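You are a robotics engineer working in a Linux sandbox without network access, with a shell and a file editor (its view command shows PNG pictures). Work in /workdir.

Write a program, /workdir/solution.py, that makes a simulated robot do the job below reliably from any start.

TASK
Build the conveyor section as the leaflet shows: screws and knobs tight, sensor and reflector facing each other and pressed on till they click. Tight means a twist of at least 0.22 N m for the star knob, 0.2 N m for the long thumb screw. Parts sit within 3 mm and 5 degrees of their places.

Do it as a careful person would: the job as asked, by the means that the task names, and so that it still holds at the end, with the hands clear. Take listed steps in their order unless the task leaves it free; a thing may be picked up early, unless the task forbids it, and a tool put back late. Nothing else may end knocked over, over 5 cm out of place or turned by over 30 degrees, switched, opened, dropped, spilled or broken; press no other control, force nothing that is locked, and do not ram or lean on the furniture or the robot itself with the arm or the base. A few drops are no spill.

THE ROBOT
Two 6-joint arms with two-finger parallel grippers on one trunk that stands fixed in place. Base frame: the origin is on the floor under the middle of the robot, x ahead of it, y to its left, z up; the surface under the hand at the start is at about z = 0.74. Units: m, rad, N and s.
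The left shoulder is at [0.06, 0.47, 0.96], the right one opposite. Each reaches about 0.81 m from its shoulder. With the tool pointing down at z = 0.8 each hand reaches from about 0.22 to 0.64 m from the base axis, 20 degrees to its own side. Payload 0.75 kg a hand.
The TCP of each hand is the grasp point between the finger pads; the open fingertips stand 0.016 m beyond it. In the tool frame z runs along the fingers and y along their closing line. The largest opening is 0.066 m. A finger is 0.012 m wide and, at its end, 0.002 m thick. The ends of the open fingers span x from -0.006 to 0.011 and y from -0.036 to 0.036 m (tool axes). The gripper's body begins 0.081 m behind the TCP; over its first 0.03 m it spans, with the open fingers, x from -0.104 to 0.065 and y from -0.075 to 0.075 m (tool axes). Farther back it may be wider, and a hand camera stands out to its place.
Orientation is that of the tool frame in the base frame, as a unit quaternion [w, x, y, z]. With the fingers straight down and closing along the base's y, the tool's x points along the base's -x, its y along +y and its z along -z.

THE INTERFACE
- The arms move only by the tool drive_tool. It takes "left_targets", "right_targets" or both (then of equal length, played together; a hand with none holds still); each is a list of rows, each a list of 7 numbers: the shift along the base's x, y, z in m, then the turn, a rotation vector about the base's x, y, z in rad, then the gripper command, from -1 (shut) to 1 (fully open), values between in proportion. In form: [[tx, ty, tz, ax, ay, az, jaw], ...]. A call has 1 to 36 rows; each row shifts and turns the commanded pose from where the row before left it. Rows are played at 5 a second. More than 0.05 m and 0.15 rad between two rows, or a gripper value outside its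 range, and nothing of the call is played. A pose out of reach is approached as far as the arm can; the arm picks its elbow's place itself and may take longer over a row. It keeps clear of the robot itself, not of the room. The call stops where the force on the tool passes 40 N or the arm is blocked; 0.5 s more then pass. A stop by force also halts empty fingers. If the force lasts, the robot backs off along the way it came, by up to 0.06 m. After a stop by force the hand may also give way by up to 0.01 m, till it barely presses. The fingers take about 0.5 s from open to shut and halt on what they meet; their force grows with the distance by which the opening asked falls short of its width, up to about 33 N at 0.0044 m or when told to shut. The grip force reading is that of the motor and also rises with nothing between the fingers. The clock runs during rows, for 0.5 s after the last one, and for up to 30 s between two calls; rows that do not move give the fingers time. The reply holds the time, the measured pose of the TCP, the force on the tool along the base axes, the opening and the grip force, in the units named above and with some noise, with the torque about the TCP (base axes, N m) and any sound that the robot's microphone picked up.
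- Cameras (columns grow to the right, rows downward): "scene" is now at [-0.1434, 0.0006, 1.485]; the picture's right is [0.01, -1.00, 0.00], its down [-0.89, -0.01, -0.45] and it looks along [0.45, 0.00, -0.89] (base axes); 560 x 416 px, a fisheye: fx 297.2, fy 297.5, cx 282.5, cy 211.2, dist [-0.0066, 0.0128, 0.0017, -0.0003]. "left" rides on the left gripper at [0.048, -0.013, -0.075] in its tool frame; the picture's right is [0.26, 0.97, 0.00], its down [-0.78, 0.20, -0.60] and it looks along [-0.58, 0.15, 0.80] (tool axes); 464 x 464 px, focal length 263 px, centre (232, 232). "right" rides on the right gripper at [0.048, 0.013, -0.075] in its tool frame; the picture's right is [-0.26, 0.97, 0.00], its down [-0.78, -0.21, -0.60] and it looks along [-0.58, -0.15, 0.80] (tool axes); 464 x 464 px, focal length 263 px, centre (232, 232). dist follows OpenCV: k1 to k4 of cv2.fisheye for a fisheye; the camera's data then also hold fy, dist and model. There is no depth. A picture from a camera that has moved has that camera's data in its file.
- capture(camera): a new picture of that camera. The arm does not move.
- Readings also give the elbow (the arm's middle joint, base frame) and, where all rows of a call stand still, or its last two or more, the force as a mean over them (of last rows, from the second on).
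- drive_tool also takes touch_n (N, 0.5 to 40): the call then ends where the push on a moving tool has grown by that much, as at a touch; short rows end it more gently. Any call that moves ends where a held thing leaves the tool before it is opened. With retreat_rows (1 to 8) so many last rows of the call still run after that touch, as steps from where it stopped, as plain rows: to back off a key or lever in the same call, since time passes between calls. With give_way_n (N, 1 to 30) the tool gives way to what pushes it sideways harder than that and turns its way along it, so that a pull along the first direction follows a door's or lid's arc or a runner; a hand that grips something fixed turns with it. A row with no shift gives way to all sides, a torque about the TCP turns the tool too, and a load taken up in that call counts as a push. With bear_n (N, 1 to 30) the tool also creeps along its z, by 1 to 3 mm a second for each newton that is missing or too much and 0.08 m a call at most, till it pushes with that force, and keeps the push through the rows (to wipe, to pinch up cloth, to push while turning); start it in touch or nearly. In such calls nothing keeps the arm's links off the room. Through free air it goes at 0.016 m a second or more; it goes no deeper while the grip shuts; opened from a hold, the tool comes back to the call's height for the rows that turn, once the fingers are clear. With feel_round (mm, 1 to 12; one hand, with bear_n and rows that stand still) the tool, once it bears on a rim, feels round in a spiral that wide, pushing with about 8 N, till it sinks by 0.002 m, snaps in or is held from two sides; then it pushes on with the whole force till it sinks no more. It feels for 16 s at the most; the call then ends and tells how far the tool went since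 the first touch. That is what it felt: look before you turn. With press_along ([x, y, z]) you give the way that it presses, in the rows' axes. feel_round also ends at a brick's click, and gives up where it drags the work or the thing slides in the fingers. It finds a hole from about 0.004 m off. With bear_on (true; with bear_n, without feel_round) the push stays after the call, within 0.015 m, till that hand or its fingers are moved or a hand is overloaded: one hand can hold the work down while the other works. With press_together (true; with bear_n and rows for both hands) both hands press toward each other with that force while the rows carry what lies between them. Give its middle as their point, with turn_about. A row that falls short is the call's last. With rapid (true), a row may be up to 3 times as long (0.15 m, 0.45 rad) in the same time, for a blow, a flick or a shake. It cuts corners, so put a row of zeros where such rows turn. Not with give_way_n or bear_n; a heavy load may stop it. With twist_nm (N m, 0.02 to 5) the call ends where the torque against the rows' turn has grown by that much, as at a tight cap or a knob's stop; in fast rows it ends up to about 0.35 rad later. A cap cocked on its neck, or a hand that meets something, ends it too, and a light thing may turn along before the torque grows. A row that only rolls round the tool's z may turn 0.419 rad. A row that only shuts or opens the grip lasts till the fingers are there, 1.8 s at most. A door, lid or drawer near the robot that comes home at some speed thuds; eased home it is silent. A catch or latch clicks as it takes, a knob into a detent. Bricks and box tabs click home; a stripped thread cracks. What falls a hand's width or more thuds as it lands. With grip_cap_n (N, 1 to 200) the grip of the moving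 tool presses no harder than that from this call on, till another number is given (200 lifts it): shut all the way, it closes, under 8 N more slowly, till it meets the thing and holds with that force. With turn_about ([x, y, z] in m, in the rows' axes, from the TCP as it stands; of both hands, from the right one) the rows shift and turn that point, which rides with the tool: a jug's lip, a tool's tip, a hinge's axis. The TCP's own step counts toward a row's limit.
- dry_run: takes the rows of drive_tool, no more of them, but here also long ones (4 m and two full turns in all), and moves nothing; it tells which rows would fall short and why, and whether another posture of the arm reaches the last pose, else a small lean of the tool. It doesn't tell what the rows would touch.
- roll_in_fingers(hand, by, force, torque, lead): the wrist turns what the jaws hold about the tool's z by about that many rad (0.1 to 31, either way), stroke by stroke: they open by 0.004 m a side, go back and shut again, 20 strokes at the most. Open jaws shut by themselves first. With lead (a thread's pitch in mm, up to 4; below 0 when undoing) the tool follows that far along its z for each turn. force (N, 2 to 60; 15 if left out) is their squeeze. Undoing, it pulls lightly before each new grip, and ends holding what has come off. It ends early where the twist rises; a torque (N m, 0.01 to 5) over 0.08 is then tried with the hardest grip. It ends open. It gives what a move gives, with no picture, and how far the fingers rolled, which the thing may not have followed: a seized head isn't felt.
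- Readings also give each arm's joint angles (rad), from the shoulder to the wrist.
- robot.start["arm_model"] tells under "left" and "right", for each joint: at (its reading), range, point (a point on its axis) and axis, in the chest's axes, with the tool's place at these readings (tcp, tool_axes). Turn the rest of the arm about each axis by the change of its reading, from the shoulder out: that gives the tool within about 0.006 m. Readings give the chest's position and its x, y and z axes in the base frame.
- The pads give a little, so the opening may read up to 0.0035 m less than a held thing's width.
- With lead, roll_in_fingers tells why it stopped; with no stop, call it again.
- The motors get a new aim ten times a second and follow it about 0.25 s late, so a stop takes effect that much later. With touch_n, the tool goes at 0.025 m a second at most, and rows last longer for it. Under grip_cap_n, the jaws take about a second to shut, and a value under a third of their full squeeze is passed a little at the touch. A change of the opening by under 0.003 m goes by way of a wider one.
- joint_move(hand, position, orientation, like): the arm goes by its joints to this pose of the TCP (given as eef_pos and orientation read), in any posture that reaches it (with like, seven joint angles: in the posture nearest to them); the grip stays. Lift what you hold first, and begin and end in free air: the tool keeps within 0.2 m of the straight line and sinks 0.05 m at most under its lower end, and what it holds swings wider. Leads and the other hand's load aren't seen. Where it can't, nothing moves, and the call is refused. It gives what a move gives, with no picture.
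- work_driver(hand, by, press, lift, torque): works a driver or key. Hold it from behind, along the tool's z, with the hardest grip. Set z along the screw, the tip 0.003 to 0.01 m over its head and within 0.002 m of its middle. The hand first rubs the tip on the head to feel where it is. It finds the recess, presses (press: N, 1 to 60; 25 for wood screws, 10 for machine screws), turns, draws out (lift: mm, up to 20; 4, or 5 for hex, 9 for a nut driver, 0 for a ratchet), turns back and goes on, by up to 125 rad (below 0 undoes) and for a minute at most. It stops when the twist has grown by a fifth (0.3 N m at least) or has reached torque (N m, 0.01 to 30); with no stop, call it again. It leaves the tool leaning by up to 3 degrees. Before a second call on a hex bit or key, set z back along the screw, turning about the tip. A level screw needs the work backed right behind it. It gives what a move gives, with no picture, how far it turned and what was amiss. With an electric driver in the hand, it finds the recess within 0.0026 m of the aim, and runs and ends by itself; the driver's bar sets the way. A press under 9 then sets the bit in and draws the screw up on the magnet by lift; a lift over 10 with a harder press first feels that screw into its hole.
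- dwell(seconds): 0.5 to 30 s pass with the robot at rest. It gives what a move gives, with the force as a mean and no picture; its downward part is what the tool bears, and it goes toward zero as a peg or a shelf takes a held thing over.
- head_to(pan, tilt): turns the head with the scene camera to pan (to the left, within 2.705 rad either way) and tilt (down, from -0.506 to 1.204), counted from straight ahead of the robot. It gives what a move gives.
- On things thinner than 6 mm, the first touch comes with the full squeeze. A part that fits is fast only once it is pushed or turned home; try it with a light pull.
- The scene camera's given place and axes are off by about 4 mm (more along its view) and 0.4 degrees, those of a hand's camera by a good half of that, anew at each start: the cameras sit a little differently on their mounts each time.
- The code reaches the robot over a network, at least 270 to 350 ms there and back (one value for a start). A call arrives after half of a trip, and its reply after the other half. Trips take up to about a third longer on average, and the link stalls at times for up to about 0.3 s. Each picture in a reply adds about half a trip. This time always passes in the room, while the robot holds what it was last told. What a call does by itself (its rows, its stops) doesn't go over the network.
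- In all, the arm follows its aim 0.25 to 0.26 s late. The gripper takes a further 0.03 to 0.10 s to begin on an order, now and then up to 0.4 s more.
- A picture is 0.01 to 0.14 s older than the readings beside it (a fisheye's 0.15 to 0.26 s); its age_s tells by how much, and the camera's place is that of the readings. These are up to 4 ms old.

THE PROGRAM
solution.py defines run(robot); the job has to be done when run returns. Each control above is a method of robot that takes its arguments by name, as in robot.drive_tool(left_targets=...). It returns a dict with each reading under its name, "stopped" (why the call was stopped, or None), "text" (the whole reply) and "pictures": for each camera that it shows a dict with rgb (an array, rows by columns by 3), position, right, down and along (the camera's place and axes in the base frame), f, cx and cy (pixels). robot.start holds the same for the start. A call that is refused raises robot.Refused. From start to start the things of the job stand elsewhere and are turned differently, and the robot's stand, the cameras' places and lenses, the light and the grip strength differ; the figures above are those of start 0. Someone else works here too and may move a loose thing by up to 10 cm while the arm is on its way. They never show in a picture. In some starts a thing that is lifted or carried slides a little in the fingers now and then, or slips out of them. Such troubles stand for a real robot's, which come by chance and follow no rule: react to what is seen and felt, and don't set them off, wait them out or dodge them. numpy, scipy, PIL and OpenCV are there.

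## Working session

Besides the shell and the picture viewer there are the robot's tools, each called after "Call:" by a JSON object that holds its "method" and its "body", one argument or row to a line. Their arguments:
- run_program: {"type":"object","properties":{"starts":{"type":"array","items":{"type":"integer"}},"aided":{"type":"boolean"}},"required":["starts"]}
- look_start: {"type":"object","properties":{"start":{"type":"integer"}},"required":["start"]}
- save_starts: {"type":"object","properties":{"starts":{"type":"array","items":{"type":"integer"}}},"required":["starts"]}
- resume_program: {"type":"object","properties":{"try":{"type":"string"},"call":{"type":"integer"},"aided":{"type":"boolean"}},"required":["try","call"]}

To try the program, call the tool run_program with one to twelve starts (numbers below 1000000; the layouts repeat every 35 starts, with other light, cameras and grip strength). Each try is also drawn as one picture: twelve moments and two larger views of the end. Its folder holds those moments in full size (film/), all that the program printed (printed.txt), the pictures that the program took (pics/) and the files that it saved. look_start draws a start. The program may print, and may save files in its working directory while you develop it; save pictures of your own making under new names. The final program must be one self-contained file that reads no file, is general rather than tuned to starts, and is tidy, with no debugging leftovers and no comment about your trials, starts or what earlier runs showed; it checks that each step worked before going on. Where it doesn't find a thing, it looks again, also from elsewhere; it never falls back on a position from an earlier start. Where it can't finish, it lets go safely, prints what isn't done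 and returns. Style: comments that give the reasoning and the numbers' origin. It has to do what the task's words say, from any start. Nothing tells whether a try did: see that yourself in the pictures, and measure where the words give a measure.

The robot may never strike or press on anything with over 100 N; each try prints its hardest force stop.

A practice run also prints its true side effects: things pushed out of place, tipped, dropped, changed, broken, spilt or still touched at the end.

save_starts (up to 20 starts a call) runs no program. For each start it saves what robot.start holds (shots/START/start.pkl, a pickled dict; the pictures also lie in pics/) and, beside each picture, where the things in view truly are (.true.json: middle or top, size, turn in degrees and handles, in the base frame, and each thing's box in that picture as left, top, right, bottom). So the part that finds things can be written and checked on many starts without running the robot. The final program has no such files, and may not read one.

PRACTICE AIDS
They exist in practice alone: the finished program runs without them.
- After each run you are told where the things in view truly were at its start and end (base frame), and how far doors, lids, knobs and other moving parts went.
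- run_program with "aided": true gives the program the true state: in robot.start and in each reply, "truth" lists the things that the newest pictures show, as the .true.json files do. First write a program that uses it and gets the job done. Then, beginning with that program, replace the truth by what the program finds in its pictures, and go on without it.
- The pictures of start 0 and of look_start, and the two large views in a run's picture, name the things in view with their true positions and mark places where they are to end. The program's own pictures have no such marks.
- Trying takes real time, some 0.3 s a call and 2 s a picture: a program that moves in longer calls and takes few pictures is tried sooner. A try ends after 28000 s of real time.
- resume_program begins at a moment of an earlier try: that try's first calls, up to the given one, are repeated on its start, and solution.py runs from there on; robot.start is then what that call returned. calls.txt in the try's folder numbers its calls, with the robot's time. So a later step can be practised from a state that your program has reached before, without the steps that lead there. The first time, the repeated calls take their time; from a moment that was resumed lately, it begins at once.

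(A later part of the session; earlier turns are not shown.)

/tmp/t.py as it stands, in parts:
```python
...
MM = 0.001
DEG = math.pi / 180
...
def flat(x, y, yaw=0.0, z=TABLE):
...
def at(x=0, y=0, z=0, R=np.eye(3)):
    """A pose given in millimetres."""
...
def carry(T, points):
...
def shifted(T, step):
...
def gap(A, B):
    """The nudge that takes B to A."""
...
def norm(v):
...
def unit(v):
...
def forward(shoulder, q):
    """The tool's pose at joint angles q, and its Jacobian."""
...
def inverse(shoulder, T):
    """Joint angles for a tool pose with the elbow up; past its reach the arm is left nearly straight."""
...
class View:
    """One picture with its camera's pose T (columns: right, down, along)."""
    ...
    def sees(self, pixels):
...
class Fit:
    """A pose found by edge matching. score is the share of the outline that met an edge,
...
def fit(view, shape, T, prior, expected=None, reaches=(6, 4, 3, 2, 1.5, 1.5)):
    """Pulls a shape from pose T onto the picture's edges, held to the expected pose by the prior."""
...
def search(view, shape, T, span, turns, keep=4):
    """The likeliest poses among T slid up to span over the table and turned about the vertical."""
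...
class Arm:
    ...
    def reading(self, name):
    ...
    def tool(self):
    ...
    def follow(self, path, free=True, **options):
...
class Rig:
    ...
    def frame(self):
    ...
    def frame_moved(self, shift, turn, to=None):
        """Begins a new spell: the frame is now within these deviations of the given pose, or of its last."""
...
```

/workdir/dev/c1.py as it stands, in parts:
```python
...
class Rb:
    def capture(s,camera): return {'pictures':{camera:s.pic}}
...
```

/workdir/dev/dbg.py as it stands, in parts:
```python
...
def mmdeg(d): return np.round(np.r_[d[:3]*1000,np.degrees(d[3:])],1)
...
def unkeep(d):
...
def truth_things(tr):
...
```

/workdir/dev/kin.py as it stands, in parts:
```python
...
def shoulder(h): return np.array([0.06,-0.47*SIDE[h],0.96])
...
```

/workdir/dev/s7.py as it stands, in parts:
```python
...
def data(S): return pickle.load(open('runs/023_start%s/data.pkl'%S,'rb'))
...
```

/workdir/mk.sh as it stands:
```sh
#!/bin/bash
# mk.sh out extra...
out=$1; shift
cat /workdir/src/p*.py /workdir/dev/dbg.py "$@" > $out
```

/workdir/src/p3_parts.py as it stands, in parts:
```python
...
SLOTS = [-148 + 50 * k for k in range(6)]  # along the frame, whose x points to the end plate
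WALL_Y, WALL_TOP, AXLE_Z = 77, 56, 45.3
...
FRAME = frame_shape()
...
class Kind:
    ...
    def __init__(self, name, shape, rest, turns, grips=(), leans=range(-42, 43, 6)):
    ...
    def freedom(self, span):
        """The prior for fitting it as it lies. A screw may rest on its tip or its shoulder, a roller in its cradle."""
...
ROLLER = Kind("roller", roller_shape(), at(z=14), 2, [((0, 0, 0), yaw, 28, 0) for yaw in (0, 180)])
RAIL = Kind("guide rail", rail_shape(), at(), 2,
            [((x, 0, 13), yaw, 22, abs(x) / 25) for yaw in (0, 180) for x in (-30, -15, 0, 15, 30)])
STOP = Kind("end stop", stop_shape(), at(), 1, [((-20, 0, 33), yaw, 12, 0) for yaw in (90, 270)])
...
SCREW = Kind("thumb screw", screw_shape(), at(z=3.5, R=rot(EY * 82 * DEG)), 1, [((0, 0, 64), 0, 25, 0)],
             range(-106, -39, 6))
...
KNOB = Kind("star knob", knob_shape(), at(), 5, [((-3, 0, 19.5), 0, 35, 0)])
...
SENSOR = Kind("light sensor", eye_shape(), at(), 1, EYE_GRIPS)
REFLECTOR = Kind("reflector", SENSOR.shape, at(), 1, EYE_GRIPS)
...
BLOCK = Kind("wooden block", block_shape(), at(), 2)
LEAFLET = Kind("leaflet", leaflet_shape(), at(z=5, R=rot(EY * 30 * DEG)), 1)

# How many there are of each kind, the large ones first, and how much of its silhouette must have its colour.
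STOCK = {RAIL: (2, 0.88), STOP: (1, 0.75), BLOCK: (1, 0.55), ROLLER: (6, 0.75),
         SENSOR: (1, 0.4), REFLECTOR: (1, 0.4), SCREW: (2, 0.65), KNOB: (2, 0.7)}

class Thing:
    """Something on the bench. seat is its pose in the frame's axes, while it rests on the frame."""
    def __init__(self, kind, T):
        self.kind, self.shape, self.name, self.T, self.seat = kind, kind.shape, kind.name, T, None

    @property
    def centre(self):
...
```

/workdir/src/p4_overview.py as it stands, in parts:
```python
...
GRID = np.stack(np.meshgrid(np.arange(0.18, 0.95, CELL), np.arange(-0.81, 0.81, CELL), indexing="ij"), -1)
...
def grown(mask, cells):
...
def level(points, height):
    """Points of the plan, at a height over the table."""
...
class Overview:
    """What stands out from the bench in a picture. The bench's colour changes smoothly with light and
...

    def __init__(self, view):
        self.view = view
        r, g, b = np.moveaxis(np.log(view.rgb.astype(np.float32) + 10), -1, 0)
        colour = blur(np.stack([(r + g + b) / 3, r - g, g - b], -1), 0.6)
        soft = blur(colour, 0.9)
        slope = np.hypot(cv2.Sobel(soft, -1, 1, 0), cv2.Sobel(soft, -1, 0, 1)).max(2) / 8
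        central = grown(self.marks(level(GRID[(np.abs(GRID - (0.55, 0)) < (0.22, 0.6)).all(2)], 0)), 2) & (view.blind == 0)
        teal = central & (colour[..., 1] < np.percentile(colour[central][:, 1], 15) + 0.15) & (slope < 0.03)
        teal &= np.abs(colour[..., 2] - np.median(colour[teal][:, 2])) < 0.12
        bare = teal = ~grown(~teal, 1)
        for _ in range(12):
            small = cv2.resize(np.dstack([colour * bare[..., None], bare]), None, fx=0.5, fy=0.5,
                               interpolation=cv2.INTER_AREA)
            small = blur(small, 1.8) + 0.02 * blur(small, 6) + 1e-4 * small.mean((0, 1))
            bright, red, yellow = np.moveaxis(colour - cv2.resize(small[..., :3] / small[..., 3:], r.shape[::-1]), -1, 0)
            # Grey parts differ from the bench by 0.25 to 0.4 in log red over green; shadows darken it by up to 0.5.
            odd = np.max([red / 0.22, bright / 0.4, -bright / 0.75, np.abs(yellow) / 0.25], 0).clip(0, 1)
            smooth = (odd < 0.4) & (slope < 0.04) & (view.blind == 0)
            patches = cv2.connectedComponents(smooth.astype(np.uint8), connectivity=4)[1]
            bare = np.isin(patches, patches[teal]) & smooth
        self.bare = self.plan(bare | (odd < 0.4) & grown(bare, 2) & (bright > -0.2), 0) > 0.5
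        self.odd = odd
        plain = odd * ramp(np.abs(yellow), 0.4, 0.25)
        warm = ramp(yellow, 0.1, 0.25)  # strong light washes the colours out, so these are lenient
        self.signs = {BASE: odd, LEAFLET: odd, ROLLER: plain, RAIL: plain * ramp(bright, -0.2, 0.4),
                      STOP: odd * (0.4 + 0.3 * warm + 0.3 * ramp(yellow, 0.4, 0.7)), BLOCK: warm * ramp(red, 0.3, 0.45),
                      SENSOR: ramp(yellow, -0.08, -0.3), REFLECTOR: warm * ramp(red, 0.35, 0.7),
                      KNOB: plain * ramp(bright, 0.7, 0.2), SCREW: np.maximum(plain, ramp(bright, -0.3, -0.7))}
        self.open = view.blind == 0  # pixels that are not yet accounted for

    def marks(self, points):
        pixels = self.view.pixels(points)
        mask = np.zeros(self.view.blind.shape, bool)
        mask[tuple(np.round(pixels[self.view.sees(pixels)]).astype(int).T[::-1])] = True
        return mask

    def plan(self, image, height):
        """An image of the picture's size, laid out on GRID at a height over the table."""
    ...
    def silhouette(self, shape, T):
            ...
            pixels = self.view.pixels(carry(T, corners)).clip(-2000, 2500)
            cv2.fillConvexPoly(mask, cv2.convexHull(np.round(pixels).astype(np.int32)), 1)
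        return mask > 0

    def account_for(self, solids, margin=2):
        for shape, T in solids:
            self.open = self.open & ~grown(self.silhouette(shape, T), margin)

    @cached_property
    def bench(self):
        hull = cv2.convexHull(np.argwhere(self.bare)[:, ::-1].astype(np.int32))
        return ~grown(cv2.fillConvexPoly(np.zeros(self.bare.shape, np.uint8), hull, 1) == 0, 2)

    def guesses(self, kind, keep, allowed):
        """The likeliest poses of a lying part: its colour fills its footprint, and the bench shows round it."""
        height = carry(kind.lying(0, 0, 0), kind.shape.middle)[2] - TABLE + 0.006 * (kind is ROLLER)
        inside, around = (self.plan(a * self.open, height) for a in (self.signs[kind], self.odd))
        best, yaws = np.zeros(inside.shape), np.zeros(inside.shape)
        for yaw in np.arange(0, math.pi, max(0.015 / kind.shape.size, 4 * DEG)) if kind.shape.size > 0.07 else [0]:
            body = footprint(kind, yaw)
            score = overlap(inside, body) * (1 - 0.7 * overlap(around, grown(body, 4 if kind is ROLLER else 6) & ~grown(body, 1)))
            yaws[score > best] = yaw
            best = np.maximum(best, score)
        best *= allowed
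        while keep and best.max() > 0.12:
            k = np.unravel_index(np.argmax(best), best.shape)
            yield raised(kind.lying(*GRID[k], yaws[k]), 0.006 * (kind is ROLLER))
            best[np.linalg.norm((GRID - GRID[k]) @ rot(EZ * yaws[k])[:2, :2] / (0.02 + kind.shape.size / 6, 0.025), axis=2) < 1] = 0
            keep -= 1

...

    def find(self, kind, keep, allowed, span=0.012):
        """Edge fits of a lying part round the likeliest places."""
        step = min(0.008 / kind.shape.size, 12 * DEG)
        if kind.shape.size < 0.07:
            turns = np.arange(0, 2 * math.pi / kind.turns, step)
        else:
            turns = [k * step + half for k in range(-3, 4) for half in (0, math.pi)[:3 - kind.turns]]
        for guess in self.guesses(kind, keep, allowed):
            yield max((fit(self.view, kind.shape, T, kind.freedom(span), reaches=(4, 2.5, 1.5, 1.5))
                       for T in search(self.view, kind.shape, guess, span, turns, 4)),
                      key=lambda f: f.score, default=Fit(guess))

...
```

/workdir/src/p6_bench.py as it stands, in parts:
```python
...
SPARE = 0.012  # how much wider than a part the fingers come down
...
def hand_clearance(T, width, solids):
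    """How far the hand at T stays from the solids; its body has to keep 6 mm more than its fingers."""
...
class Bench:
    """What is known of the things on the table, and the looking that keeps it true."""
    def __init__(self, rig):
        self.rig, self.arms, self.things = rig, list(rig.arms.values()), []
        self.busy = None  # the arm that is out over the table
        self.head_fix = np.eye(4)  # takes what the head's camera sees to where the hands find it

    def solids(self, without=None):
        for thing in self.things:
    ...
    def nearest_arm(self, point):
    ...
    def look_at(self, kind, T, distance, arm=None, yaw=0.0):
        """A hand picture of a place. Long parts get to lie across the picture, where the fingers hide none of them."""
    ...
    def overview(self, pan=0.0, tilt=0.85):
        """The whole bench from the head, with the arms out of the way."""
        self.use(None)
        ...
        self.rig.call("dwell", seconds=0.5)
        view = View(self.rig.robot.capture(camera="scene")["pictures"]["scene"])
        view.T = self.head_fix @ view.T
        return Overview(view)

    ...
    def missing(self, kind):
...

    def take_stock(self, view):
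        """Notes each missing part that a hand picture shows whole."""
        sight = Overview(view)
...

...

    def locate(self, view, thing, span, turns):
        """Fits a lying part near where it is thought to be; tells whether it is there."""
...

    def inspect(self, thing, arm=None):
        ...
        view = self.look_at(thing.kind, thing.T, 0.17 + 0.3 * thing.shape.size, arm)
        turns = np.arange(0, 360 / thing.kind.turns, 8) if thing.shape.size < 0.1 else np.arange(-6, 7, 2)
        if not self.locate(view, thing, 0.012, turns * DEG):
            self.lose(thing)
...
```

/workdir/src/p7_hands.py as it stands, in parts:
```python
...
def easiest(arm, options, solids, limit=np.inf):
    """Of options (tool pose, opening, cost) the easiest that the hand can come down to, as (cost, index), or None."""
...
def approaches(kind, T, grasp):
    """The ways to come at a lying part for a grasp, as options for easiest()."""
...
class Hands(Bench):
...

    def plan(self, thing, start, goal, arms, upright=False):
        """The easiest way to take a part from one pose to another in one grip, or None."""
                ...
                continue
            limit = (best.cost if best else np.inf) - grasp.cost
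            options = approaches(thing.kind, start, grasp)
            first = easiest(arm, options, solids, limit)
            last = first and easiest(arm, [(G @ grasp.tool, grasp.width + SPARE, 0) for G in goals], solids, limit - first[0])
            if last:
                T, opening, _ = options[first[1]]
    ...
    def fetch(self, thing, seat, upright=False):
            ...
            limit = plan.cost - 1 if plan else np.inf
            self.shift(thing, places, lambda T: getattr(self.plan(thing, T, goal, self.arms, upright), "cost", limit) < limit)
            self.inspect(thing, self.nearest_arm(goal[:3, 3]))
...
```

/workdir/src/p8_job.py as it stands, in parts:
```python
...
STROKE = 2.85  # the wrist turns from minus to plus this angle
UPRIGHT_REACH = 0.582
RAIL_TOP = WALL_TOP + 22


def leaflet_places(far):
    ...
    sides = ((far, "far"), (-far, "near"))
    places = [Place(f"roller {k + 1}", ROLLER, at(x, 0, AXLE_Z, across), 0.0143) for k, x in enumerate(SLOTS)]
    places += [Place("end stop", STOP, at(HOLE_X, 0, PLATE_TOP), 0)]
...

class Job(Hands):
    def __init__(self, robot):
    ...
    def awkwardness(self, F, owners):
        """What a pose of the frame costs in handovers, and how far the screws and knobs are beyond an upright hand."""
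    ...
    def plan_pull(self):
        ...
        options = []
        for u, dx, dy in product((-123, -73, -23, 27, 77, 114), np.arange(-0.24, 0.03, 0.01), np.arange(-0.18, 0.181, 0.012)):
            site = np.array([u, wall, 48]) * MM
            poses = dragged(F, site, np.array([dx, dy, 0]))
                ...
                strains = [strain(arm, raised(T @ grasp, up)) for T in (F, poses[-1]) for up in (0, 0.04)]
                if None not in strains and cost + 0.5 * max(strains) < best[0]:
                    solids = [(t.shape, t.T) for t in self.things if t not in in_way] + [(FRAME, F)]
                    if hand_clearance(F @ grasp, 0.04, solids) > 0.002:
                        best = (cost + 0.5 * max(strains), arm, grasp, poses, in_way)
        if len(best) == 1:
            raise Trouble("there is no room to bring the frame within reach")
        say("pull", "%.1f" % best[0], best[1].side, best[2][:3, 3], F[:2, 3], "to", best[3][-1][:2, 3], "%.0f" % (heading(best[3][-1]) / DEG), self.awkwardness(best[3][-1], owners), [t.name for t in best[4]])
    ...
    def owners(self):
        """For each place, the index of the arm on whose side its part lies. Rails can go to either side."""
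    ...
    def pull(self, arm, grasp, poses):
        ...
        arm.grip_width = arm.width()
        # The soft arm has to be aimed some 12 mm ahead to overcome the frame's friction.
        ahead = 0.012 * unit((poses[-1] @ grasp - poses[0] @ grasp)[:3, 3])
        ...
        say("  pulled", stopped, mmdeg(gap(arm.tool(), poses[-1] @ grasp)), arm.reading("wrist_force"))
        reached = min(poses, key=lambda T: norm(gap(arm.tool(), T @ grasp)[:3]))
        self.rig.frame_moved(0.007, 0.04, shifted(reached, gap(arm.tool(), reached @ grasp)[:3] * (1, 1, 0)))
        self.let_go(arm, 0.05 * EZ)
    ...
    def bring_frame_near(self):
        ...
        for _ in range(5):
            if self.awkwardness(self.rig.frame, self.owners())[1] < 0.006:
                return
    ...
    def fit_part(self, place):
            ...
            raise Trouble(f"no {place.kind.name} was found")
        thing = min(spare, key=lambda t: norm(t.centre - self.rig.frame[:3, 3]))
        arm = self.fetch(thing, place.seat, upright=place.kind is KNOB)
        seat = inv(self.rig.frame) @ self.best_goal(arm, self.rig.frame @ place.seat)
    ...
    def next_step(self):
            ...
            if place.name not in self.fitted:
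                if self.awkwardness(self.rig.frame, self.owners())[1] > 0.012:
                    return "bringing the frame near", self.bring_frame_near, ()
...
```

View /workdir/dev/m.png

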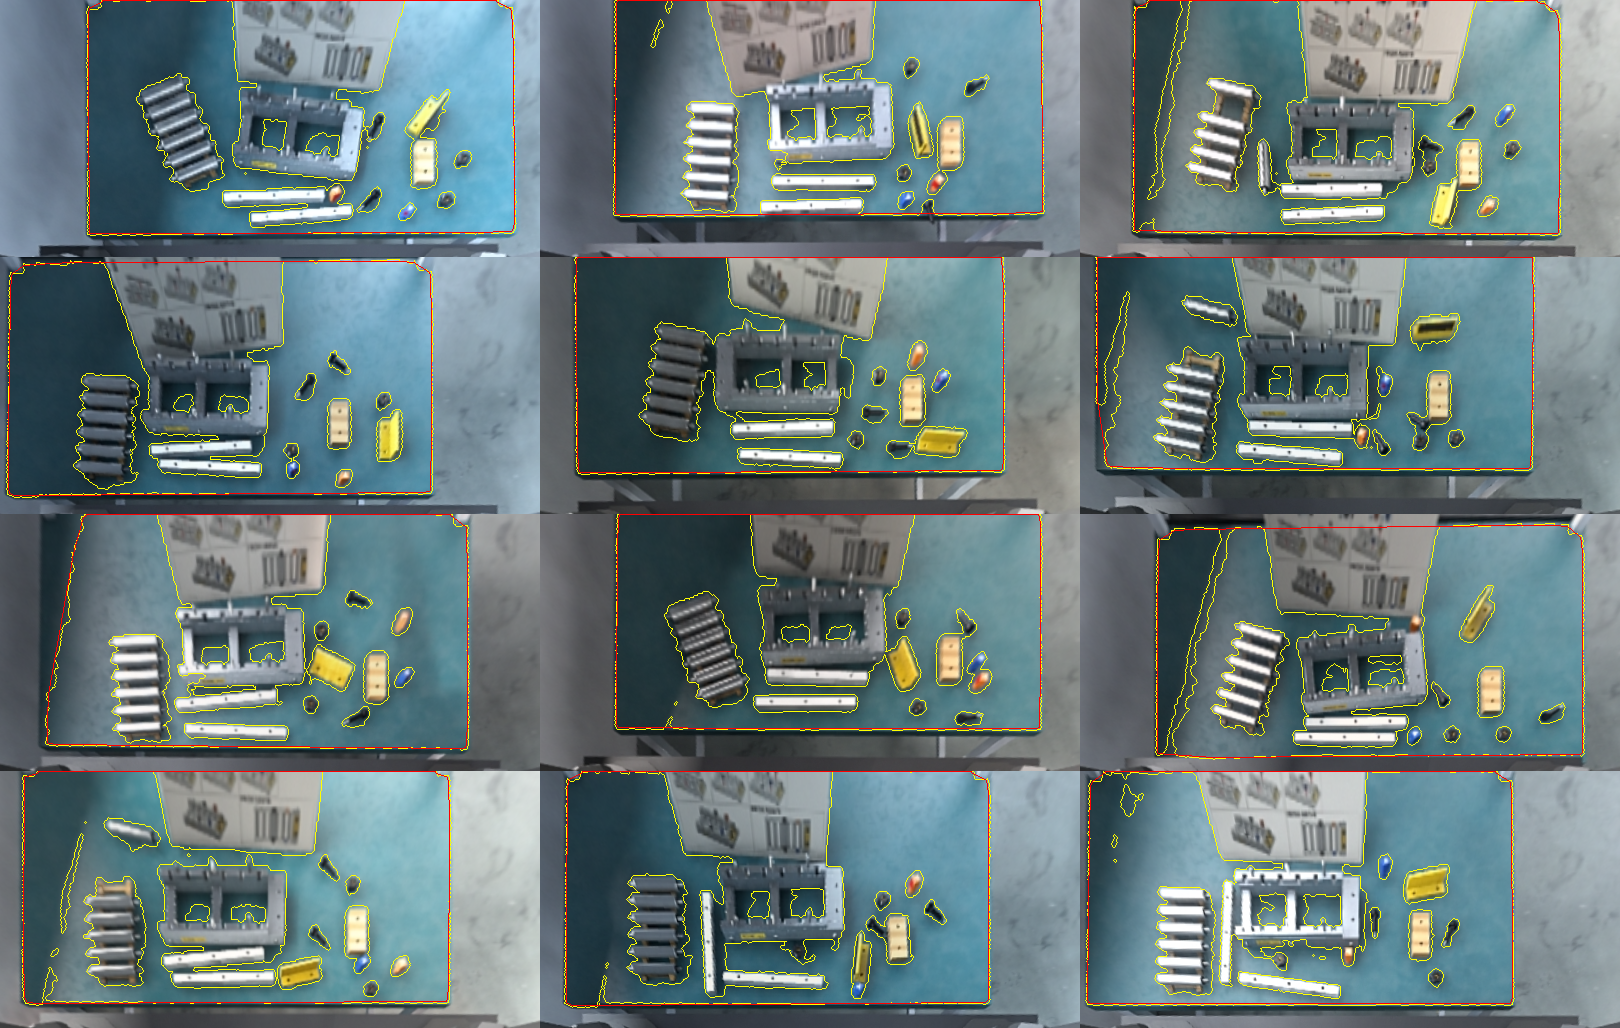

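```bash
cd /workdir; python3 - <<'EOF'
import re
def sub(f,a,b,n=1):
    s=open(f).read(); assert s.count(a)>=1,(f,a); open(f,'w').write(s.replace(a,b) if n==0 else s.replace(a,b,n))
f='src/p3_parts.py'
sub(f,'''# How many there are of each kind, the large ones first, and how much of its silhouette must have its colour.
STOCK = {RAIL: (2, 0.88), STOP: (1, 0.75), BLOCK: (1, 0.55), ROLLER: (6, 0.75),
         SENSOR: (1, 0.4), REFLECTOR: (1, 0.4), SCREW: (2, 0.65), KNOB: (2, 0.7)}''',
'''# How many there are of each kind, and the merit (see Overview) that parts true finds from false ones.
STOCK = {RAIL: (2, 0.33), STOP: (1, 0.25), BLOCK: (1, 0.24), ROLLER: (6, 0.22),
         SENSOR: (1, 0.1), REFLECTOR: (1, 0.17), SCREW: (2, 0.22), KNOB: (2, 0.24)}''')
sub(f,'''self.kind, self.shape, self.name, self.T, self.seat = kind, kind.shape, kind.name, T, None
''','''self.kind, self.shape, self.name, self.T, self.seat = kind, kind.shape, kind.name, T, None
        self.origin = self.origin_seat = None  # where it was last picked up
''')
f='src/p4_overview.py'
sub(f,'''    def __init__(self, view):
        self.view = view
''','''    def __init__(self, view, bench=None):
        """bench: the cells of the bench's top, if they are known already."""
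        self.view = view
''')
sub(f,'''        central = grown(self.marks(level(GRID[(np.abs(GRID - (0.55, 0)) < (0.22, 0.6)).all(2)], 0)), 2) & (view.blind == 0)
        teal = central & (colour[..., 1] < np.percentile(colour[central][:, 1], 15) + 0.15) & (slope < 0.03)
''','''        central = self.covered((np.abs(GRID - (0.55, 0)) < (0.22, 0.6)).all(2) if bench is None else bench) & (slope < 0.03)
        if central.sum() < 200:
            central = slope <= np.median(slope)
        teal = central & (colour[..., 1] < np.percentile(colour[central][:, 1], 20) + 0.15)
''')
sub(f,'''        self.open = view.blind == 0  # pixels that are not yet accounted for

    def marks(self, points):
        pixels = self.view.pixels(points)
        mask = np.zeros(self.view.blind.shape, bool)
        mask[tuple(np.round(pixels[self.view.sees(pixels)]).astype(int).T[::-1])] = True
        return mask
''','''        if bench is None:
            hull = cv2.convexHull(np.argwhere(self.bare | (np.abs(GRID - (0.55, 0)) < 0.01).all(2))[:, ::-1].astype(np.int32))
            bench = ~grown(cv2.fillConvexPoly(np.zeros(self.bare.shape, np.uint8), hull, 1) == 0, 2)
        self.bench, self.on_bench = bench, self.covered(bench)
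        self.open = view.blind == 0  # pixels that are not yet accounted for

    def covered(self, cells):
        """The pixels that show these cells of the table."""
        pixels = self.view.pixels(level(GRID[cells], 0))
        mask = np.zeros(self.view.blind.shape, bool)
        mask[tuple(np.round(pixels[self.view.sees(pixels)]).astype(int).T[::-1])] = True
        return ~grown(~grown(mask, 4), 4)
''')
sub(f,'''    @cached_property
    def bench(self):
        hull = cv2.convexHull(np.argwhere(self.bare)[:, ::-1].astype(np.int32))
        return ~grown(cv2.fillConvexPoly(np.zeros(self.bare.shape, np.uint8), hull, 1) == 0, 2)

''','')
sub(f,"inside, around = (self.plan(a * self.open, height) for a in (self.signs[kind], self.odd))","inside, around = (self.plan(a * self.open * self.on_bench, height) for a in (self.signs[kind], self.odd))")
s=open(f).read(); i=s.index('    def find(self, kind, keep')
s=s[:i]+'''    def find(self, kind, keep, allowed):
        """Edge fits of a lying part round the likeliest places."""
        step = min(0.008 / kind.shape.size, 12 * DEG)
        if kind.shape.size < 0.1:
            span, turns = 0.3 * kind.shape.size, np.arange(0, 2 * math.pi / kind.turns, step)
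        else:
            span, turns = 0.015, [k * step + half for k in range(-3, 4) for half in (0, math.pi)[:3 - kind.turns]]
        for guess in self.guesses(kind, keep, allowed):
            yield max((fit(self.view, kind.shape, T, kind.freedom(span), reaches=(4, 2.5, 1.5, 1.5))
                       for T in search(self.view, kind.shape, guess, span, turns, 4)),
                      key=lambda f: f.score, default=Fit(guess))

    def tint(self, kind, T):
        """How much of a part's silhouette has its colour and is not yet accounted for.
        A part may overhang the bench, but the floor there tells less."""
        mask = self.silhouette(kind.shape, T) & (self.view.blind == 0)
        return float((self.signs[kind] * self.open * (0.5 + 0.5 * self.on_bench))[mask].mean()) if mask.any() else 0.0

    def merit(self, kind, found):
        """How well a fit stands for a part that is seen whole: its edges match, it has the colour, and the bench
        shows beyond both its ends. (An outline also fits on a piece of something longer, but then that goes on.)"""
        mask = self.silhouette(kind.shape, found.T)
        if not found.count or self.view.sees(self.view.pixels(carry(found.T, kind.shape.skin))).mean() < 0.97:
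            return 0.0
        unseen = self.view.blind > 0
        ring = grown(mask, 6) & ~grown(mask, 2) & (self.open & self.on_bench | unseen)
        body = np.argwhere(mask)
        lengthwise = np.linalg.eigh(np.cov(body.T))[1][:, 1]
        along, odd = np.argwhere(ring) @ lengthwise, np.maximum(self.odd, unseen)[ring]
        ends = along < (body @ lengthwise).min() + 1, along > (body @ lengthwise).max() - 1
        return found.score * self.tint(kind, found.T) * (1 - max(odd[end].sum() / (end.sum() + 3) for end in ends))
'''
open(f,'w').write(s)

f='src/p6_bench.py'
sub(f,'''        self.head_fix = np.eye(4)  # takes what the head's camera sees to where the hands find it
''','''        self.head_fix = np.eye(4)  # takes what the head's camera sees to where the hands find it
        self.top = None  # the cells of the bench's top
''')
s=open(f).read(); i=s.index('    def take_stock(self'); j=s.index('    def locate(self')
s=s[:i]+'''    def take_stock(self, view, strictness=1.0):
        """Notes the missing parts that a hand picture shows whole: the large ones first, and the best fits first."""
        sight = Overview(view, self.top)
        sight.account_for(view.screens)
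        self.rig.note("stock", view, Fit(None), None)
        near = grown(self.top, 5) & (np.linalg.norm(level(GRID, 0) - view.T[:3, 3], axis=2) < 0.48)
        for large in (True, False):
            finds = [(kind, found) for kind in STOCK if self.missing(kind) and (kind.shape.size > 0.1) == large
                     for found in sight.find(kind, self.missing(kind) + 2, near)]
            while finds:
                merits = [sight.merit(kind, found) / STOCK[kind][1] * (self.missing(kind) > 0) for kind, found in finds]
                kind, found = finds.pop(np.argmax(merits))
                say("   merit %.2f" % max(merits), kind.name, carry(found.T, kind.shape.middle)[:2], "score %.2f" % found.score)
                if max(merits) < strictness:
                    break
                self.things.append(Thing(kind, found.T))
                sight.account_for([(kind.shape, found.T)])
                view.screens = view.screens + [(kind.shape, found.T)]

    def seek(self, kinds):
        """Looks closely wherever the head sees something that might be a missing part; then all over the bench;
        and then again at the likely places, from another side and less strictly."""
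        for yaw, strictness in ((0.0, 1.0), (0.9, 0.75)):
            if not any(self.missing(kind) for kind in kinds):
                break
            sight = self.overview()
            self.top = sight.bench
            reach = np.min([np.linalg.norm(GRID - arm.shoulder[:2], axis=2) for arm in self.arms], 0) < 0.8
            for kind in kinds:
                sight.account_for(self.solids())
                for guess in sight.guesses(kind, 2 * STOCK[kind][0] + 3, grown(self.top, 5) & reach):
                    sight.account_for(self.solids())
                    if self.missing(kind) and sight.tint(kind, guess) > 0.15:
                        say("guess", kind.name, guess[:2, 3], "%.2f" % sight.tint(kind, guess))
                        self.take_stock(self.look_at(kind, guess, 0.22 + 0.45 * kind.shape.size, yaw=yaw), strictness)
            for y, x in product((-0.5, -0.3, -0.1, 0.1, 0.3, 0.5), (0.33, 0.48, 0.63)) if not yaw else ():
                if any(self.missing(kind) for kind in kinds if kind is not BLOCK):
                    say("sweep", x, y, [k.name for k in kinds if self.missing(k)])
                    self.take_stock(self.look_at(KNOB, flat(x, y), 0.33))

'''+s[j:]
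open(f,'w').write(s)
sub(f,'''        turns = np.arange(0, 360 / thing.kind.turns, 8) if thing.shape.size < 0.1 else np.arange(-6, 7, 2)
''','''        turns = np.arange(0, 360 / thing.kind.turns, 8) if thing.kind.turns != 2 else np.arange(-6, 7, 2)
''')
sub(f,'''        view = View(self.rig.robot.capture(camera="scene")["pictures"]["scene"])
        view.T = self.head_fix @ view.T
        return Overview(view)''','''        view = View(self.rig.robot.capture(camera="scene")["pictures"]["scene"])
        view.T = self.head_fix @ view.T
        return Overview(view)''')

f='src/p8_job.py'
sub(f,"product((-123, -73, -23, 27, 77, 114),","product((-123, -73, -23, 27, 77, 108),")
sub(f,"site = np.array([u, wall, 48]) * MM","site = np.array([u, wall, 35]) * MM  # the pads are below the slots")
sub(f,'''                if None not in strains and cost + 0.5 * max(strains) < best[0]:
                    solids = [(t.shape, t.T) for t in self.things if t not in in_way] + [(FRAME, F)]
                    if hand_clearance(F @ grasp, 0.04, solids) > 0.002:
                        best = (cost + 0.5 * max(strains), arm, grasp, poses, in_way)
''','''                if None in strains:
                    continue
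                J = forward(arm.shoulder, inverse(arm.shoulder, F @ grasp))[1][:3]
                total = cost + 0.5 * max(strains) + 25 * norm(J @ J.T @ drag_force(poses, grasp)) / STIFFNESS
                solids = [(t.shape, t.T) for t in self.things if t not in in_way] + [(FRAME, F)]
                if total < best[0] and hand_clearance(F @ grasp, 0.04, solids) > 0.002:
                    best = (total, arm, grasp, poses, in_way)
''')
sub(f,'''        if len(best) == 1:
''','''        if len(best) == 1 or self.awkwardness(best[3][-1], owners)[1] > self.awkwardness(F, owners)[1] - 0.003:
''')
sub(f,'''class Job(Hands):''','''def drag_force(poses, grasp):
    """The frame begins to slide at 15 to 19 N."""
    return 15 * unit((poses[-1] @ grasp - poses[0] @ grasp)[:3, 3])


class Job(Hands):''')
sub(f,'''UPRIGHT_REACH = 0.582
''','''UPRIGHT_REACH = 0.582
STIFFNESS = 80  # of the joints, in N m per rad
''')
s=open(f).read(); i=s.index('        # The soft arm has to be aimed some 12 mm'); j=s.index('        reached = min(poses')
s=s[:i]+'''        # The soft joints have to be aimed ahead to bring up the force, and further if the frame still falls short.
        force = drag_force(poses, grasp)
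        stops = [inverse(arm.shoulder, T @ grasp) for T in poses]
        aims = stops[:1] + [q + force @ forward(arm.shoulder, q)[1][:3] / STIFFNESS for q in stops]
        for _ in range(3):
            path = [a + (b - a) * s for a, b in zip(aims, aims[1:]) for s in np.arange(1, 5) / 4]
            stopped = arm.follow(path + path[-1:], free=False)
            short = gap(poses[-1] @ grasp, arm.tool())[:3] * (1, 1, 0)
            say("  pulled", stopped, mmdeg(gap(arm.tool(), poses[-1] @ grasp)), arm.reading("wrist_force"))
            if stopped or norm(short) < 0.005:
                break
            aims = [aims[-1], inverse(arm.shoulder, shifted(forward(arm.shoulder, aims[-1])[0], short))]
'''+s[j:]
open(f,'w').write(s)
sub(f,"self.rig.frame_moved(0.007, 0.04, shifted","self.rig.frame_moved(0.009, 0.05, shifted")
sub(f,"self.owners())[1] < 0.006:","self.owners())[1] < 0:")
sub(f,"self.owners())[1] > 0.012:","self.owners())[1] > 0.001:")
sub(f,'''        thing = min(spare, key=lambda t: norm(t.centre - self.rig.frame[:3, 3]))
        arm = self.fetch''','''        goal = self.rig.frame @ place.seat
        thing = min(spare, key=lambda t: norm(t.centre - goal[:3, 3]))
        if place.kind is ROLLER and self.nearest_arm(thing.centre) is not self.nearest_arm(goal[:3, 3]):
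            # A roller for a slot that its hand cannot reach is passed on by way of a nearer slot.
            nearer = [self.fitted[p.name] for p in self.places[:self.places.index(place)]]
            thing = next((t for t in [thing] + nearer[::-1] if self.plan(t, t.T, goal, self.arms, limit=5)), thing)
            self.fitted = {name: t for name, t in self.fitted.items() if t is not thing}
        arm = self.fetch''')
sub(f,'''at(x, 0, AXLE_Z, across), 0.0143) for k, x in enumerate(SLOTS)]''','''at(x, 0, AXLE_Z, across), 0.0143) for k, x in enumerate(SLOTS[::far])]''')
f='src/p7_hands.py'
sub(f,'''def plan(self, thing, start, goal, arms, upright=False):''','''def plan(self, thing, start, goal, arms, upright=False, limit=np.inf):''')
sub(f,'''            limit = (best.cost if best else np.inf) - grasp.cost
            options = approaches(thing.kind, start, grasp)
            first = easiest(arm, options, solids, limit)
            last = first and easiest(arm, [(G @ grasp.tool, grasp.width + SPARE, 0) for G in goals], solids, limit - first[0])
''','''            left = (best.cost if best else limit) - grasp.cost
            options = approaches(thing.kind, start, grasp)
            first = easiest(arm, options, solids, left)
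            last = first and easiest(arm, [(G @ grasp.tool, grasp.width + SPARE, 0) for G in goals], solids, left - first[0])
''')
sub(f,'''lambda T: getattr(self.plan(thing, T, goal, self.arms, upright), "cost", limit) < limit)''','''lambda T: self.plan(thing, T, goal, self.arms, upright, limit))''')
EOF
cat > dev/t5.py <<'EOF'
import sys
exec(open('dev/s7.py').read().split("if __name__")[0])
class FakeRig:
    spells=[]
    def note(s,*a): pass
def quiet(*a): pass
say=quiet
for S in map(int,sys.argv[1:]):
    d=data(S); tt=truth_things(d['truth']); o=Overview(unkeep(d['scene'])); LF=np.load('/tmp/lf%d.npy'%S)
    tot=0; bad=[]; seen=set(); t0=time.time()
    for n,h in enumerate(d['hand']):
        b=Bench.__new__(Bench); b.rig=FakeRig(); b.things=[]; b.top=o.bench
        v=unkeep(h); v.screens=[(FRAME,d['frame']),(LEAFLET.shape,LF)]; b.take_stock(v)
        for t in b.things:
            if t.kind is BLOCK: seen.add('B'); continue
            e,i=min((norm((x.centre-t.centre)[:2]),i) for i,x in enumerate(tt) if x.kind is t.kind)
            if e<0.013: tot+=1; seen.add(i)
            else: bad.append((n,t.name,np.round(t.centre[:2],2),round(e,3)))
    print(S,'true',tot,'unseen',[(t.name,np.round(t.centre[:2],2)) for i,t in enumerate(tt) if i not in seen],'B' in seen,'bad',bad,'%.0fs'%(time.time()-t0),flush=True)
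EOF
cat src/p*.py dev/dbg.py dev/t5.py > /tmp/t5.py; export OMP_NUM_THREADS=1; time (timeout 560 python3 /tmp/t5.py 36 37 42 43 44 & timeout 560 python3 /tmp/t5.py 55 57 59 62 66; wait)
```

```text
36 true 20 unseen [('guide rail', array([0.3 , 0.04]))] True bad [] 41s
55 true 20 unseen [('roller', array([0.41, 0.26])), ('guide rail', array([0.37, 0.02]))] True bad [] 41s
37 true 16 unseen [('guide rail', array([0.32, 0.17])), ('thumb screw', array([ 0.57, -0.11]))] False bad [] 39s
57 true 17 unseen [('roller', array([0.42, 0.31])), ('guide rail', array([0.27, 0.02])), ('guide rail', array([ 0.32, -0.01])), ('thumb screw', array([ 0.4 , -0.26]))] True bad [(7, 'roller', array([0.55, 0.27]), 0.02)] 40s
59 true 17 unseen [('guide rail', array([0.32, 0.13]))] True bad [] 39s
42 true 20 unseen [('roller', array([0.44, 0.4 ])), ('guide rail', array([0.34, 0.05]))] True bad [] 41s
43 true 16 unseen [('end stop', array([ 0.7 , -0.24]))] True bad [] 42s
62 true 21 unseen [('guide rail', array([0.32, 0.11]))] True bad [] 43s
44 true 19 unseen [('guide rail', array([0.29, 0.1 ])), ('thumb screw', array([ 0.69, -0.26]))] True bad [] 44s
66 true 20 unseen [('guide rail', array([0.3 , 0.18]))] True bad [] 44s
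real	3m27.983s
user	6m52.475s
sys	0m0.378s
```

```bash
cd /workdir; ./mk.sh solution.py; python3 -c "import solution"
```

```text
(no output)
```

Call:
{"method": "run_program", "body": {
  "starts": [5,10,2,8]
}}

```text
start 5: the program ran to its end; ended at 508 s after 245 calls; force stops 0; side effects: none; picture: runs/025_start5/film.png
truly, at the start (base frame, m): conveyor frame middle [0.518, -0.087, 0.785], turned -98.0 degrees; short steel roller middle [0.43, 0.209, 0.762], turned -67.0 degrees; short steel roller middle [0.476, 0.229, 0.762], turned -67.0 degrees; short steel roller middle [0.522, 0.248, 0.762], turned -67.0 degrees; short steel roller middle [0.568, 0.268, 0.762], turned -67.0 degrees; short steel roller middle [0.614, 0.287, 0.762], turned -67.0 degrees; short steel roller middle [0.66, 0.307, 0.762], turned -67.0 degrees; guide rail middle [0.299, -0.095, 0.751], turned -86.0 degrees; guide rail middle [0.354, -0.016, 0.751], turned -88.0 degrees; end stop middle [0.595, -0.467, 0.762], turned 52.0 degrees; star knob middle [0.34, -0.521, 0.752], turned 130.0 degrees; star knob middle [0.462, -0.571, 0.752], turned -63.0 degrees; long thumb screw middle [0.343, -0.296, 0.749], turned 46.0 degrees; long thumb screw middle [0.557, -0.315, 0.75], turned 71.0 degrees; light sensor middle [0.304, -0.403, 0.76], turned 49.0 degrees; reflector middle [0.356, -0.193, 0.76], turned -69.0 degrees
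truly, at the end (base frame, m): conveyor frame middle [0.4, -0.1, 0.785], turned -98.0 degrees; short steel roller middle [0.431, 0.208, 0.762], turned -67.0 degrees; short steel roller middle [0.476, 0.229, 0.762], turned -67.0 degrees; short steel roller middle [0.522, 0.248, 0.762], turned -67.0 degrees; short steel roller middle [0.568, 0.268, 0.762], turned -67.0 degrees; short steel roller middle [0.614, 0.287, 0.762], turned -67.0 degrees; short steel roller middle [0.66, 0.307, 0.762], turned -67.0 degrees; guide rail middle [0.409, -0.632, 0.751], turned 150.0 degrees; guide rail middle [0.556, -0.376, 0.751], turned 165.0 degrees; end stop middle [0.595, -0.467, 0.762], turned 52.0 degrees; star knob middle [0.34, -0.521, 0.752], turned 130.0 degrees; star knob middle [0.462, -0.571, 0.752], turned -63.0 degrees; long thumb screw middle [0.343, -0.296, 0.749], turned 46.0 degrees; long thumb screw middle [0.557, -0.315, 0.75], turned 71.0 degrees; light sensor middle [0.304, -0.403, 0.76], turned 49.0 degrees; reflector middle [0.361, -0.377, 0.76], turned -180.0 degrees
While fitting the roller 1: the frame is no longer where it was.
While fitting the roller 1: the frame is no longer where it was.
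While fitting the roller 1: the frame is no longer where it was.
While fitting the roller 1: the frame is no longer where it was.
Not done: roller 1, roller 2, roller 3, roller 4, roller 5, roller 6, end stop, far thumb screw, near thumb screw, far rail, near rail, far star knob, near star knob, reflector, light sensor.

start 10: the program ran to its end; ended at 674 s after 338 calls; force stops 0; side effects: section roller2 on the floor; picture: runs/025_start10/film.png
truly, at the start (base frame, m): conveyor frame middle [0.551, -0.052, 0.785], turned -88.0 degrees; short steel roller middle [0.348, 0.302, 0.762], turned -94.0 degrees; short steel roller middle [0.398, 0.299, 0.762], turned -94.0 degrees; short steel roller middle [0.448, 0.295, 0.762], turned -94.0 degrees; short steel roller middle [0.497, 0.292, 0.762], turned -94.0 degrees; short steel roller middle [0.547, 0.288, 0.762], turned -94.0 degrees; short steel roller middle [0.597, 0.284, 0.762], turned -94.0 degrees; guide rail middle [0.319, 0.001, 0.751], turned 92.0 degrees; guide rail middle [0.39, -0.034, 0.751], turned -90.0 degrees; end stop middle [0.535, -0.324, 0.762], turned -79.0 degrees; star knob middle [0.415, -0.271, 0.752], turned -143.0 degrees; star knob middle [0.728, -0.292, 0.752], turned -63.0 degrees; long thumb screw middle [0.299, -0.353, 0.747], turned 111.0 degrees; long thumb screw middle [0.684, -0.494, 0.75], turned -149.0 degrees; light sensor middle [0.332, -0.273, 0.76], turned -80.0 degrees; reflector middle [0.381, -0.364, 0.76], turned -135.0 degrees
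truly, at the end (base frame, m): conveyor frame middle [0.435, -0.129, 0.785], turned -88.0 degrees; short steel roller middle [0.346, 0.303, 0.762], turned -94.0 degrees; short steel roller middle [0.429, 0.019, 0.786], turned 2.0 degrees; short steel roller middle [0.434, -0.082, 0.786], turned 2.0 degrees; short steel roller middle [0.546, 0.291, 0.762], turned -94.0 degrees; short steel roller middle [0.595, 0.285, 0.762], turned -94.0 degrees; guide rail middle [0.319, 0.001, 0.751], turned 92.0 degrees; guide rail middle [0.435, -0.491, 0.751], turned 135.0 degrees; end stop middle [0.451, -0.614, 0.762], turned 46.0 degrees; star knob middle [0.372, -0.523, 0.752], turned -169.0 degrees; star knob middle [0.728, -0.292, 0.752], turned -63.0 degrees; long thumb screw middle [0.299, -0.353, 0.747], turned 111.0 degrees; long thumb screw middle [0.684, -0.494, 0.75], turned -149.0 degrees; light sensor middle [0.332, -0.273, 0.76], turned -80.0 degrees; reflector middle [0.381, -0.364, 0.76], turned -135.0 degrees; screw block middle [0.505, -0.41, 0.75], turned -90.0 degrees
While fitting the roller 1: the frame is no longer where it was.
While fitting the roller 2: the frame is no longer where it was.
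Then: the roller cannot be brought there as it now sits in the fingers.
Then: the roller cannot be brought there as it now sits in the fingers.
Then: the roller cannot be brought there as it now sits in the fingers.
While fitting the roller 2: the roller is no longer where it was.
While fitting the roller 2: the frame is no longer where it was.
While fitting the roller 2: the frame is no longer where it was.
Not done: roller 2, roller 4, roller 5, roller 6, end stop, far thumb screw, near thumb screw, far rail, near rail, far star knob, near star knob, reflector, light sensor.

start 2: the program ran to its end; ended at 296 s after 118 calls; force stops 0; side effects: none; picture: runs/025_start2/film.png
truly, at the start (base frame, m): conveyor frame middle [0.519, 0.178, 0.785], turned -91.0 degrees; short steel roller middle [0.318, 0.487, 0.762], turned -94.0 degrees; short steel roller middle [0.368, 0.483, 0.762], turned -94.0 degrees; short steel roller middle [0.418, 0.479, 0.762], turned -94.0 degrees; short steel roller middle [0.468, 0.476, 0.762], turned -94.0 degrees; short steel roller middle [0.518, 0.472, 0.762], turned -94.0 degrees; short steel roller middle [0.568, 0.468, 0.762], turned -94.0 degrees; guide rail middle [0.325, 0.172, 0.751], turned -93.0 degrees; guide rail middle [0.38, 0.198, 0.751], turned 93.0 degrees; end stop middle [0.412, -0.355, 0.762], turned 89.0 degrees; star knob middle [0.373, -0.068, 0.752], turned -172.0 degrees; star knob middle [0.523, -0.34, 0.752], turned -164.0 degrees; long thumb screw middle [0.637, -0.214, 0.749], turned 149.0 degrees; long thumb screw middle [0.567, -0.107, 0.749], turned 52.0 degrees; light sensor middle [0.313, -0.071, 0.76], turned 115.0 degrees; reflector middle [0.287, -0.22,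 0.76], turned 93.0 degrees
truly, at the end (base frame, m): conveyor frame middle [0.496, 0.104, 0.785], turned -85.0 degrees; short steel roller middle [0.318, 0.487, 0.762], turned -94.0 degrees; short steel roller middle [0.368, 0.483, 0.762], turned -94.0 degrees; short steel roller middle [0.418, 0.479, 0.762], turned -94.0 degrees; short steel roller middle [0.468, 0.476, 0.762], turned -94.0 degrees; short steel roller middle [0.518, 0.472, 0.762], turned -94.0 degrees; short steel roller middle [0.568, 0.468, 0.762], turned -94.0 degrees; guide rail middle [0.325, 0.172, 0.751], turned -93.0 degrees; guide rail middle [0.45, 0.688, 0.751], turned 165.0 degrees; end stop middle [0.412, -0.355, 0.762], turned 89.0 degrees; star knob middle [0.373, -0.068, 0.752], turned -172.0 degrees; star knob middle [0.523, -0.34, 0.752], turned -164.0 degrees; long thumb screw middle [0.637, -0.214, 0.749], turned 149.0 degrees; long thumb screw middle [0.567, -0.107, 0.749], turned 52.0 degrees; light sensor middle [0.313, -0.071, 0.76], turned 115.0 degrees; reflector middle [0.287, -0.22, 0.76], turned 93.0 degrees
While bringing the frame near: there is no room to bring the frame within reach.
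While bringing the frame near: there is no room to bring the frame within reach.
While bringing the frame near: there is no room to bring the frame within reach.
While bringing the frame near: there is no room to bring the frame within reach.
Not done: roller 1, roller 2, roller 3, roller 4, roller 5, roller 6, end stop, far thumb screw, near thumb screw, far rail, near rail, far star knob, near star knob, reflector, light sensor.

start 8: the program ran to its end; ended at 376 s after 143 calls; force stops 0; side effects: none; picture: runs/025_start8/film.png
truly, at the start (base frame, m): conveyor frame middle [0.537, 0.126, 0.785], turned -90.0 degrees; short steel roller middle [0.363, 0.479, 0.762], turned -102.0 degrees; short steel roller middle [0.412, 0.469, 0.762], turned -102.0 degrees; short steel roller middle [0.461, 0.459, 0.762], turned -102.0 degrees; short steel roller middle [0.51, 0.449, 0.762], turned -102.0 degrees; short steel roller middle [0.559, 0.439, 0.762], turned -102.0 degrees; short steel roller middle [0.75, 0.4, 0.754], turned 76.0 degrees; guide rail middle [0.34, 0.171, 0.751], turned -95.0 degrees; guide rail middle [0.414, 0.14, 0.751], turned -91.0 degrees; end stop middle [0.704, -0.244, 0.762], turned 5.0 degrees; star knob middle [0.384, -0.308, 0.752], turned 137.0 degrees; star knob middle [0.374, -0.206, 0.752], turned 3.0 degrees; long thumb screw middle [0.38, -0.089, 0.749], turned -62.0 degrees; long thumb screw middle [0.443, -0.198, 0.749], turned -36.0 degrees; light sensor middle [0.533, -0.104, 0.76], turned 57.0 degrees; reflector middle [0.384, -0.036, 0.76], turned -21.0 degrees
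truly, at the end (base frame, m): conveyor frame middle [0.537, 0.126, 0.785], turned -90.0 degrees; short steel roller middle [0.363, 0.479, 0.762], turned -102.0 degrees; short steel roller middle [0.412, 0.469, 0.762], turned -102.0 degrees; short steel roller middle [0.461, 0.459, 0.762], turned -102.0 degrees; short steel roller middle [0.51, 0.449, 0.762], turned -102.0 degrees; short steel roller middle [0.559, 0.439, 0.762], turned -102.0 degrees; short steel roller middle [0.75, 0.4, 0.754], turned 76.0 degrees; guide rail middle [0.465, 0.6, 0.751], turned -15.0 degrees; guide rail middle [0.414, 0.14, 0.751], turned -91.0 degrees; end stop middle [0.704, -0.244, 0.762], turned 5.0 degrees; star knob middle [0.384, -0.308, 0.752], turned 137.0 degrees; star knob middle [0.374, -0.206, 0.752], turned 3.0 degrees; long thumb screw middle [0.38, -0.089, 0.749], turned -62.0 degrees; long thumb screw middle [0.443, -0.198, 0.749], turned -36.0 degrees; light sensor middle [0.533, -0.104, 0.76], turned 57.0 degrees; reflector middle [0.359, 0.358, 0.76], turned 0.0 degrees
While bringing the frame near: no place was found to put the guide rail down.
While bringing the frame near: no place was found to put the guide rail down.
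While bringing the frame near: no place was found to put the guide rail down.
While bringing the frame near: no place was found to put the guide rail down.
Not done: roller 1, roller 2, roller 3, roller 4, roller 5, roller 6, end stop, far thumb screw, near thumb screw, far rail, near rail, far star knob, near star knob, reflector, light sensor.
```

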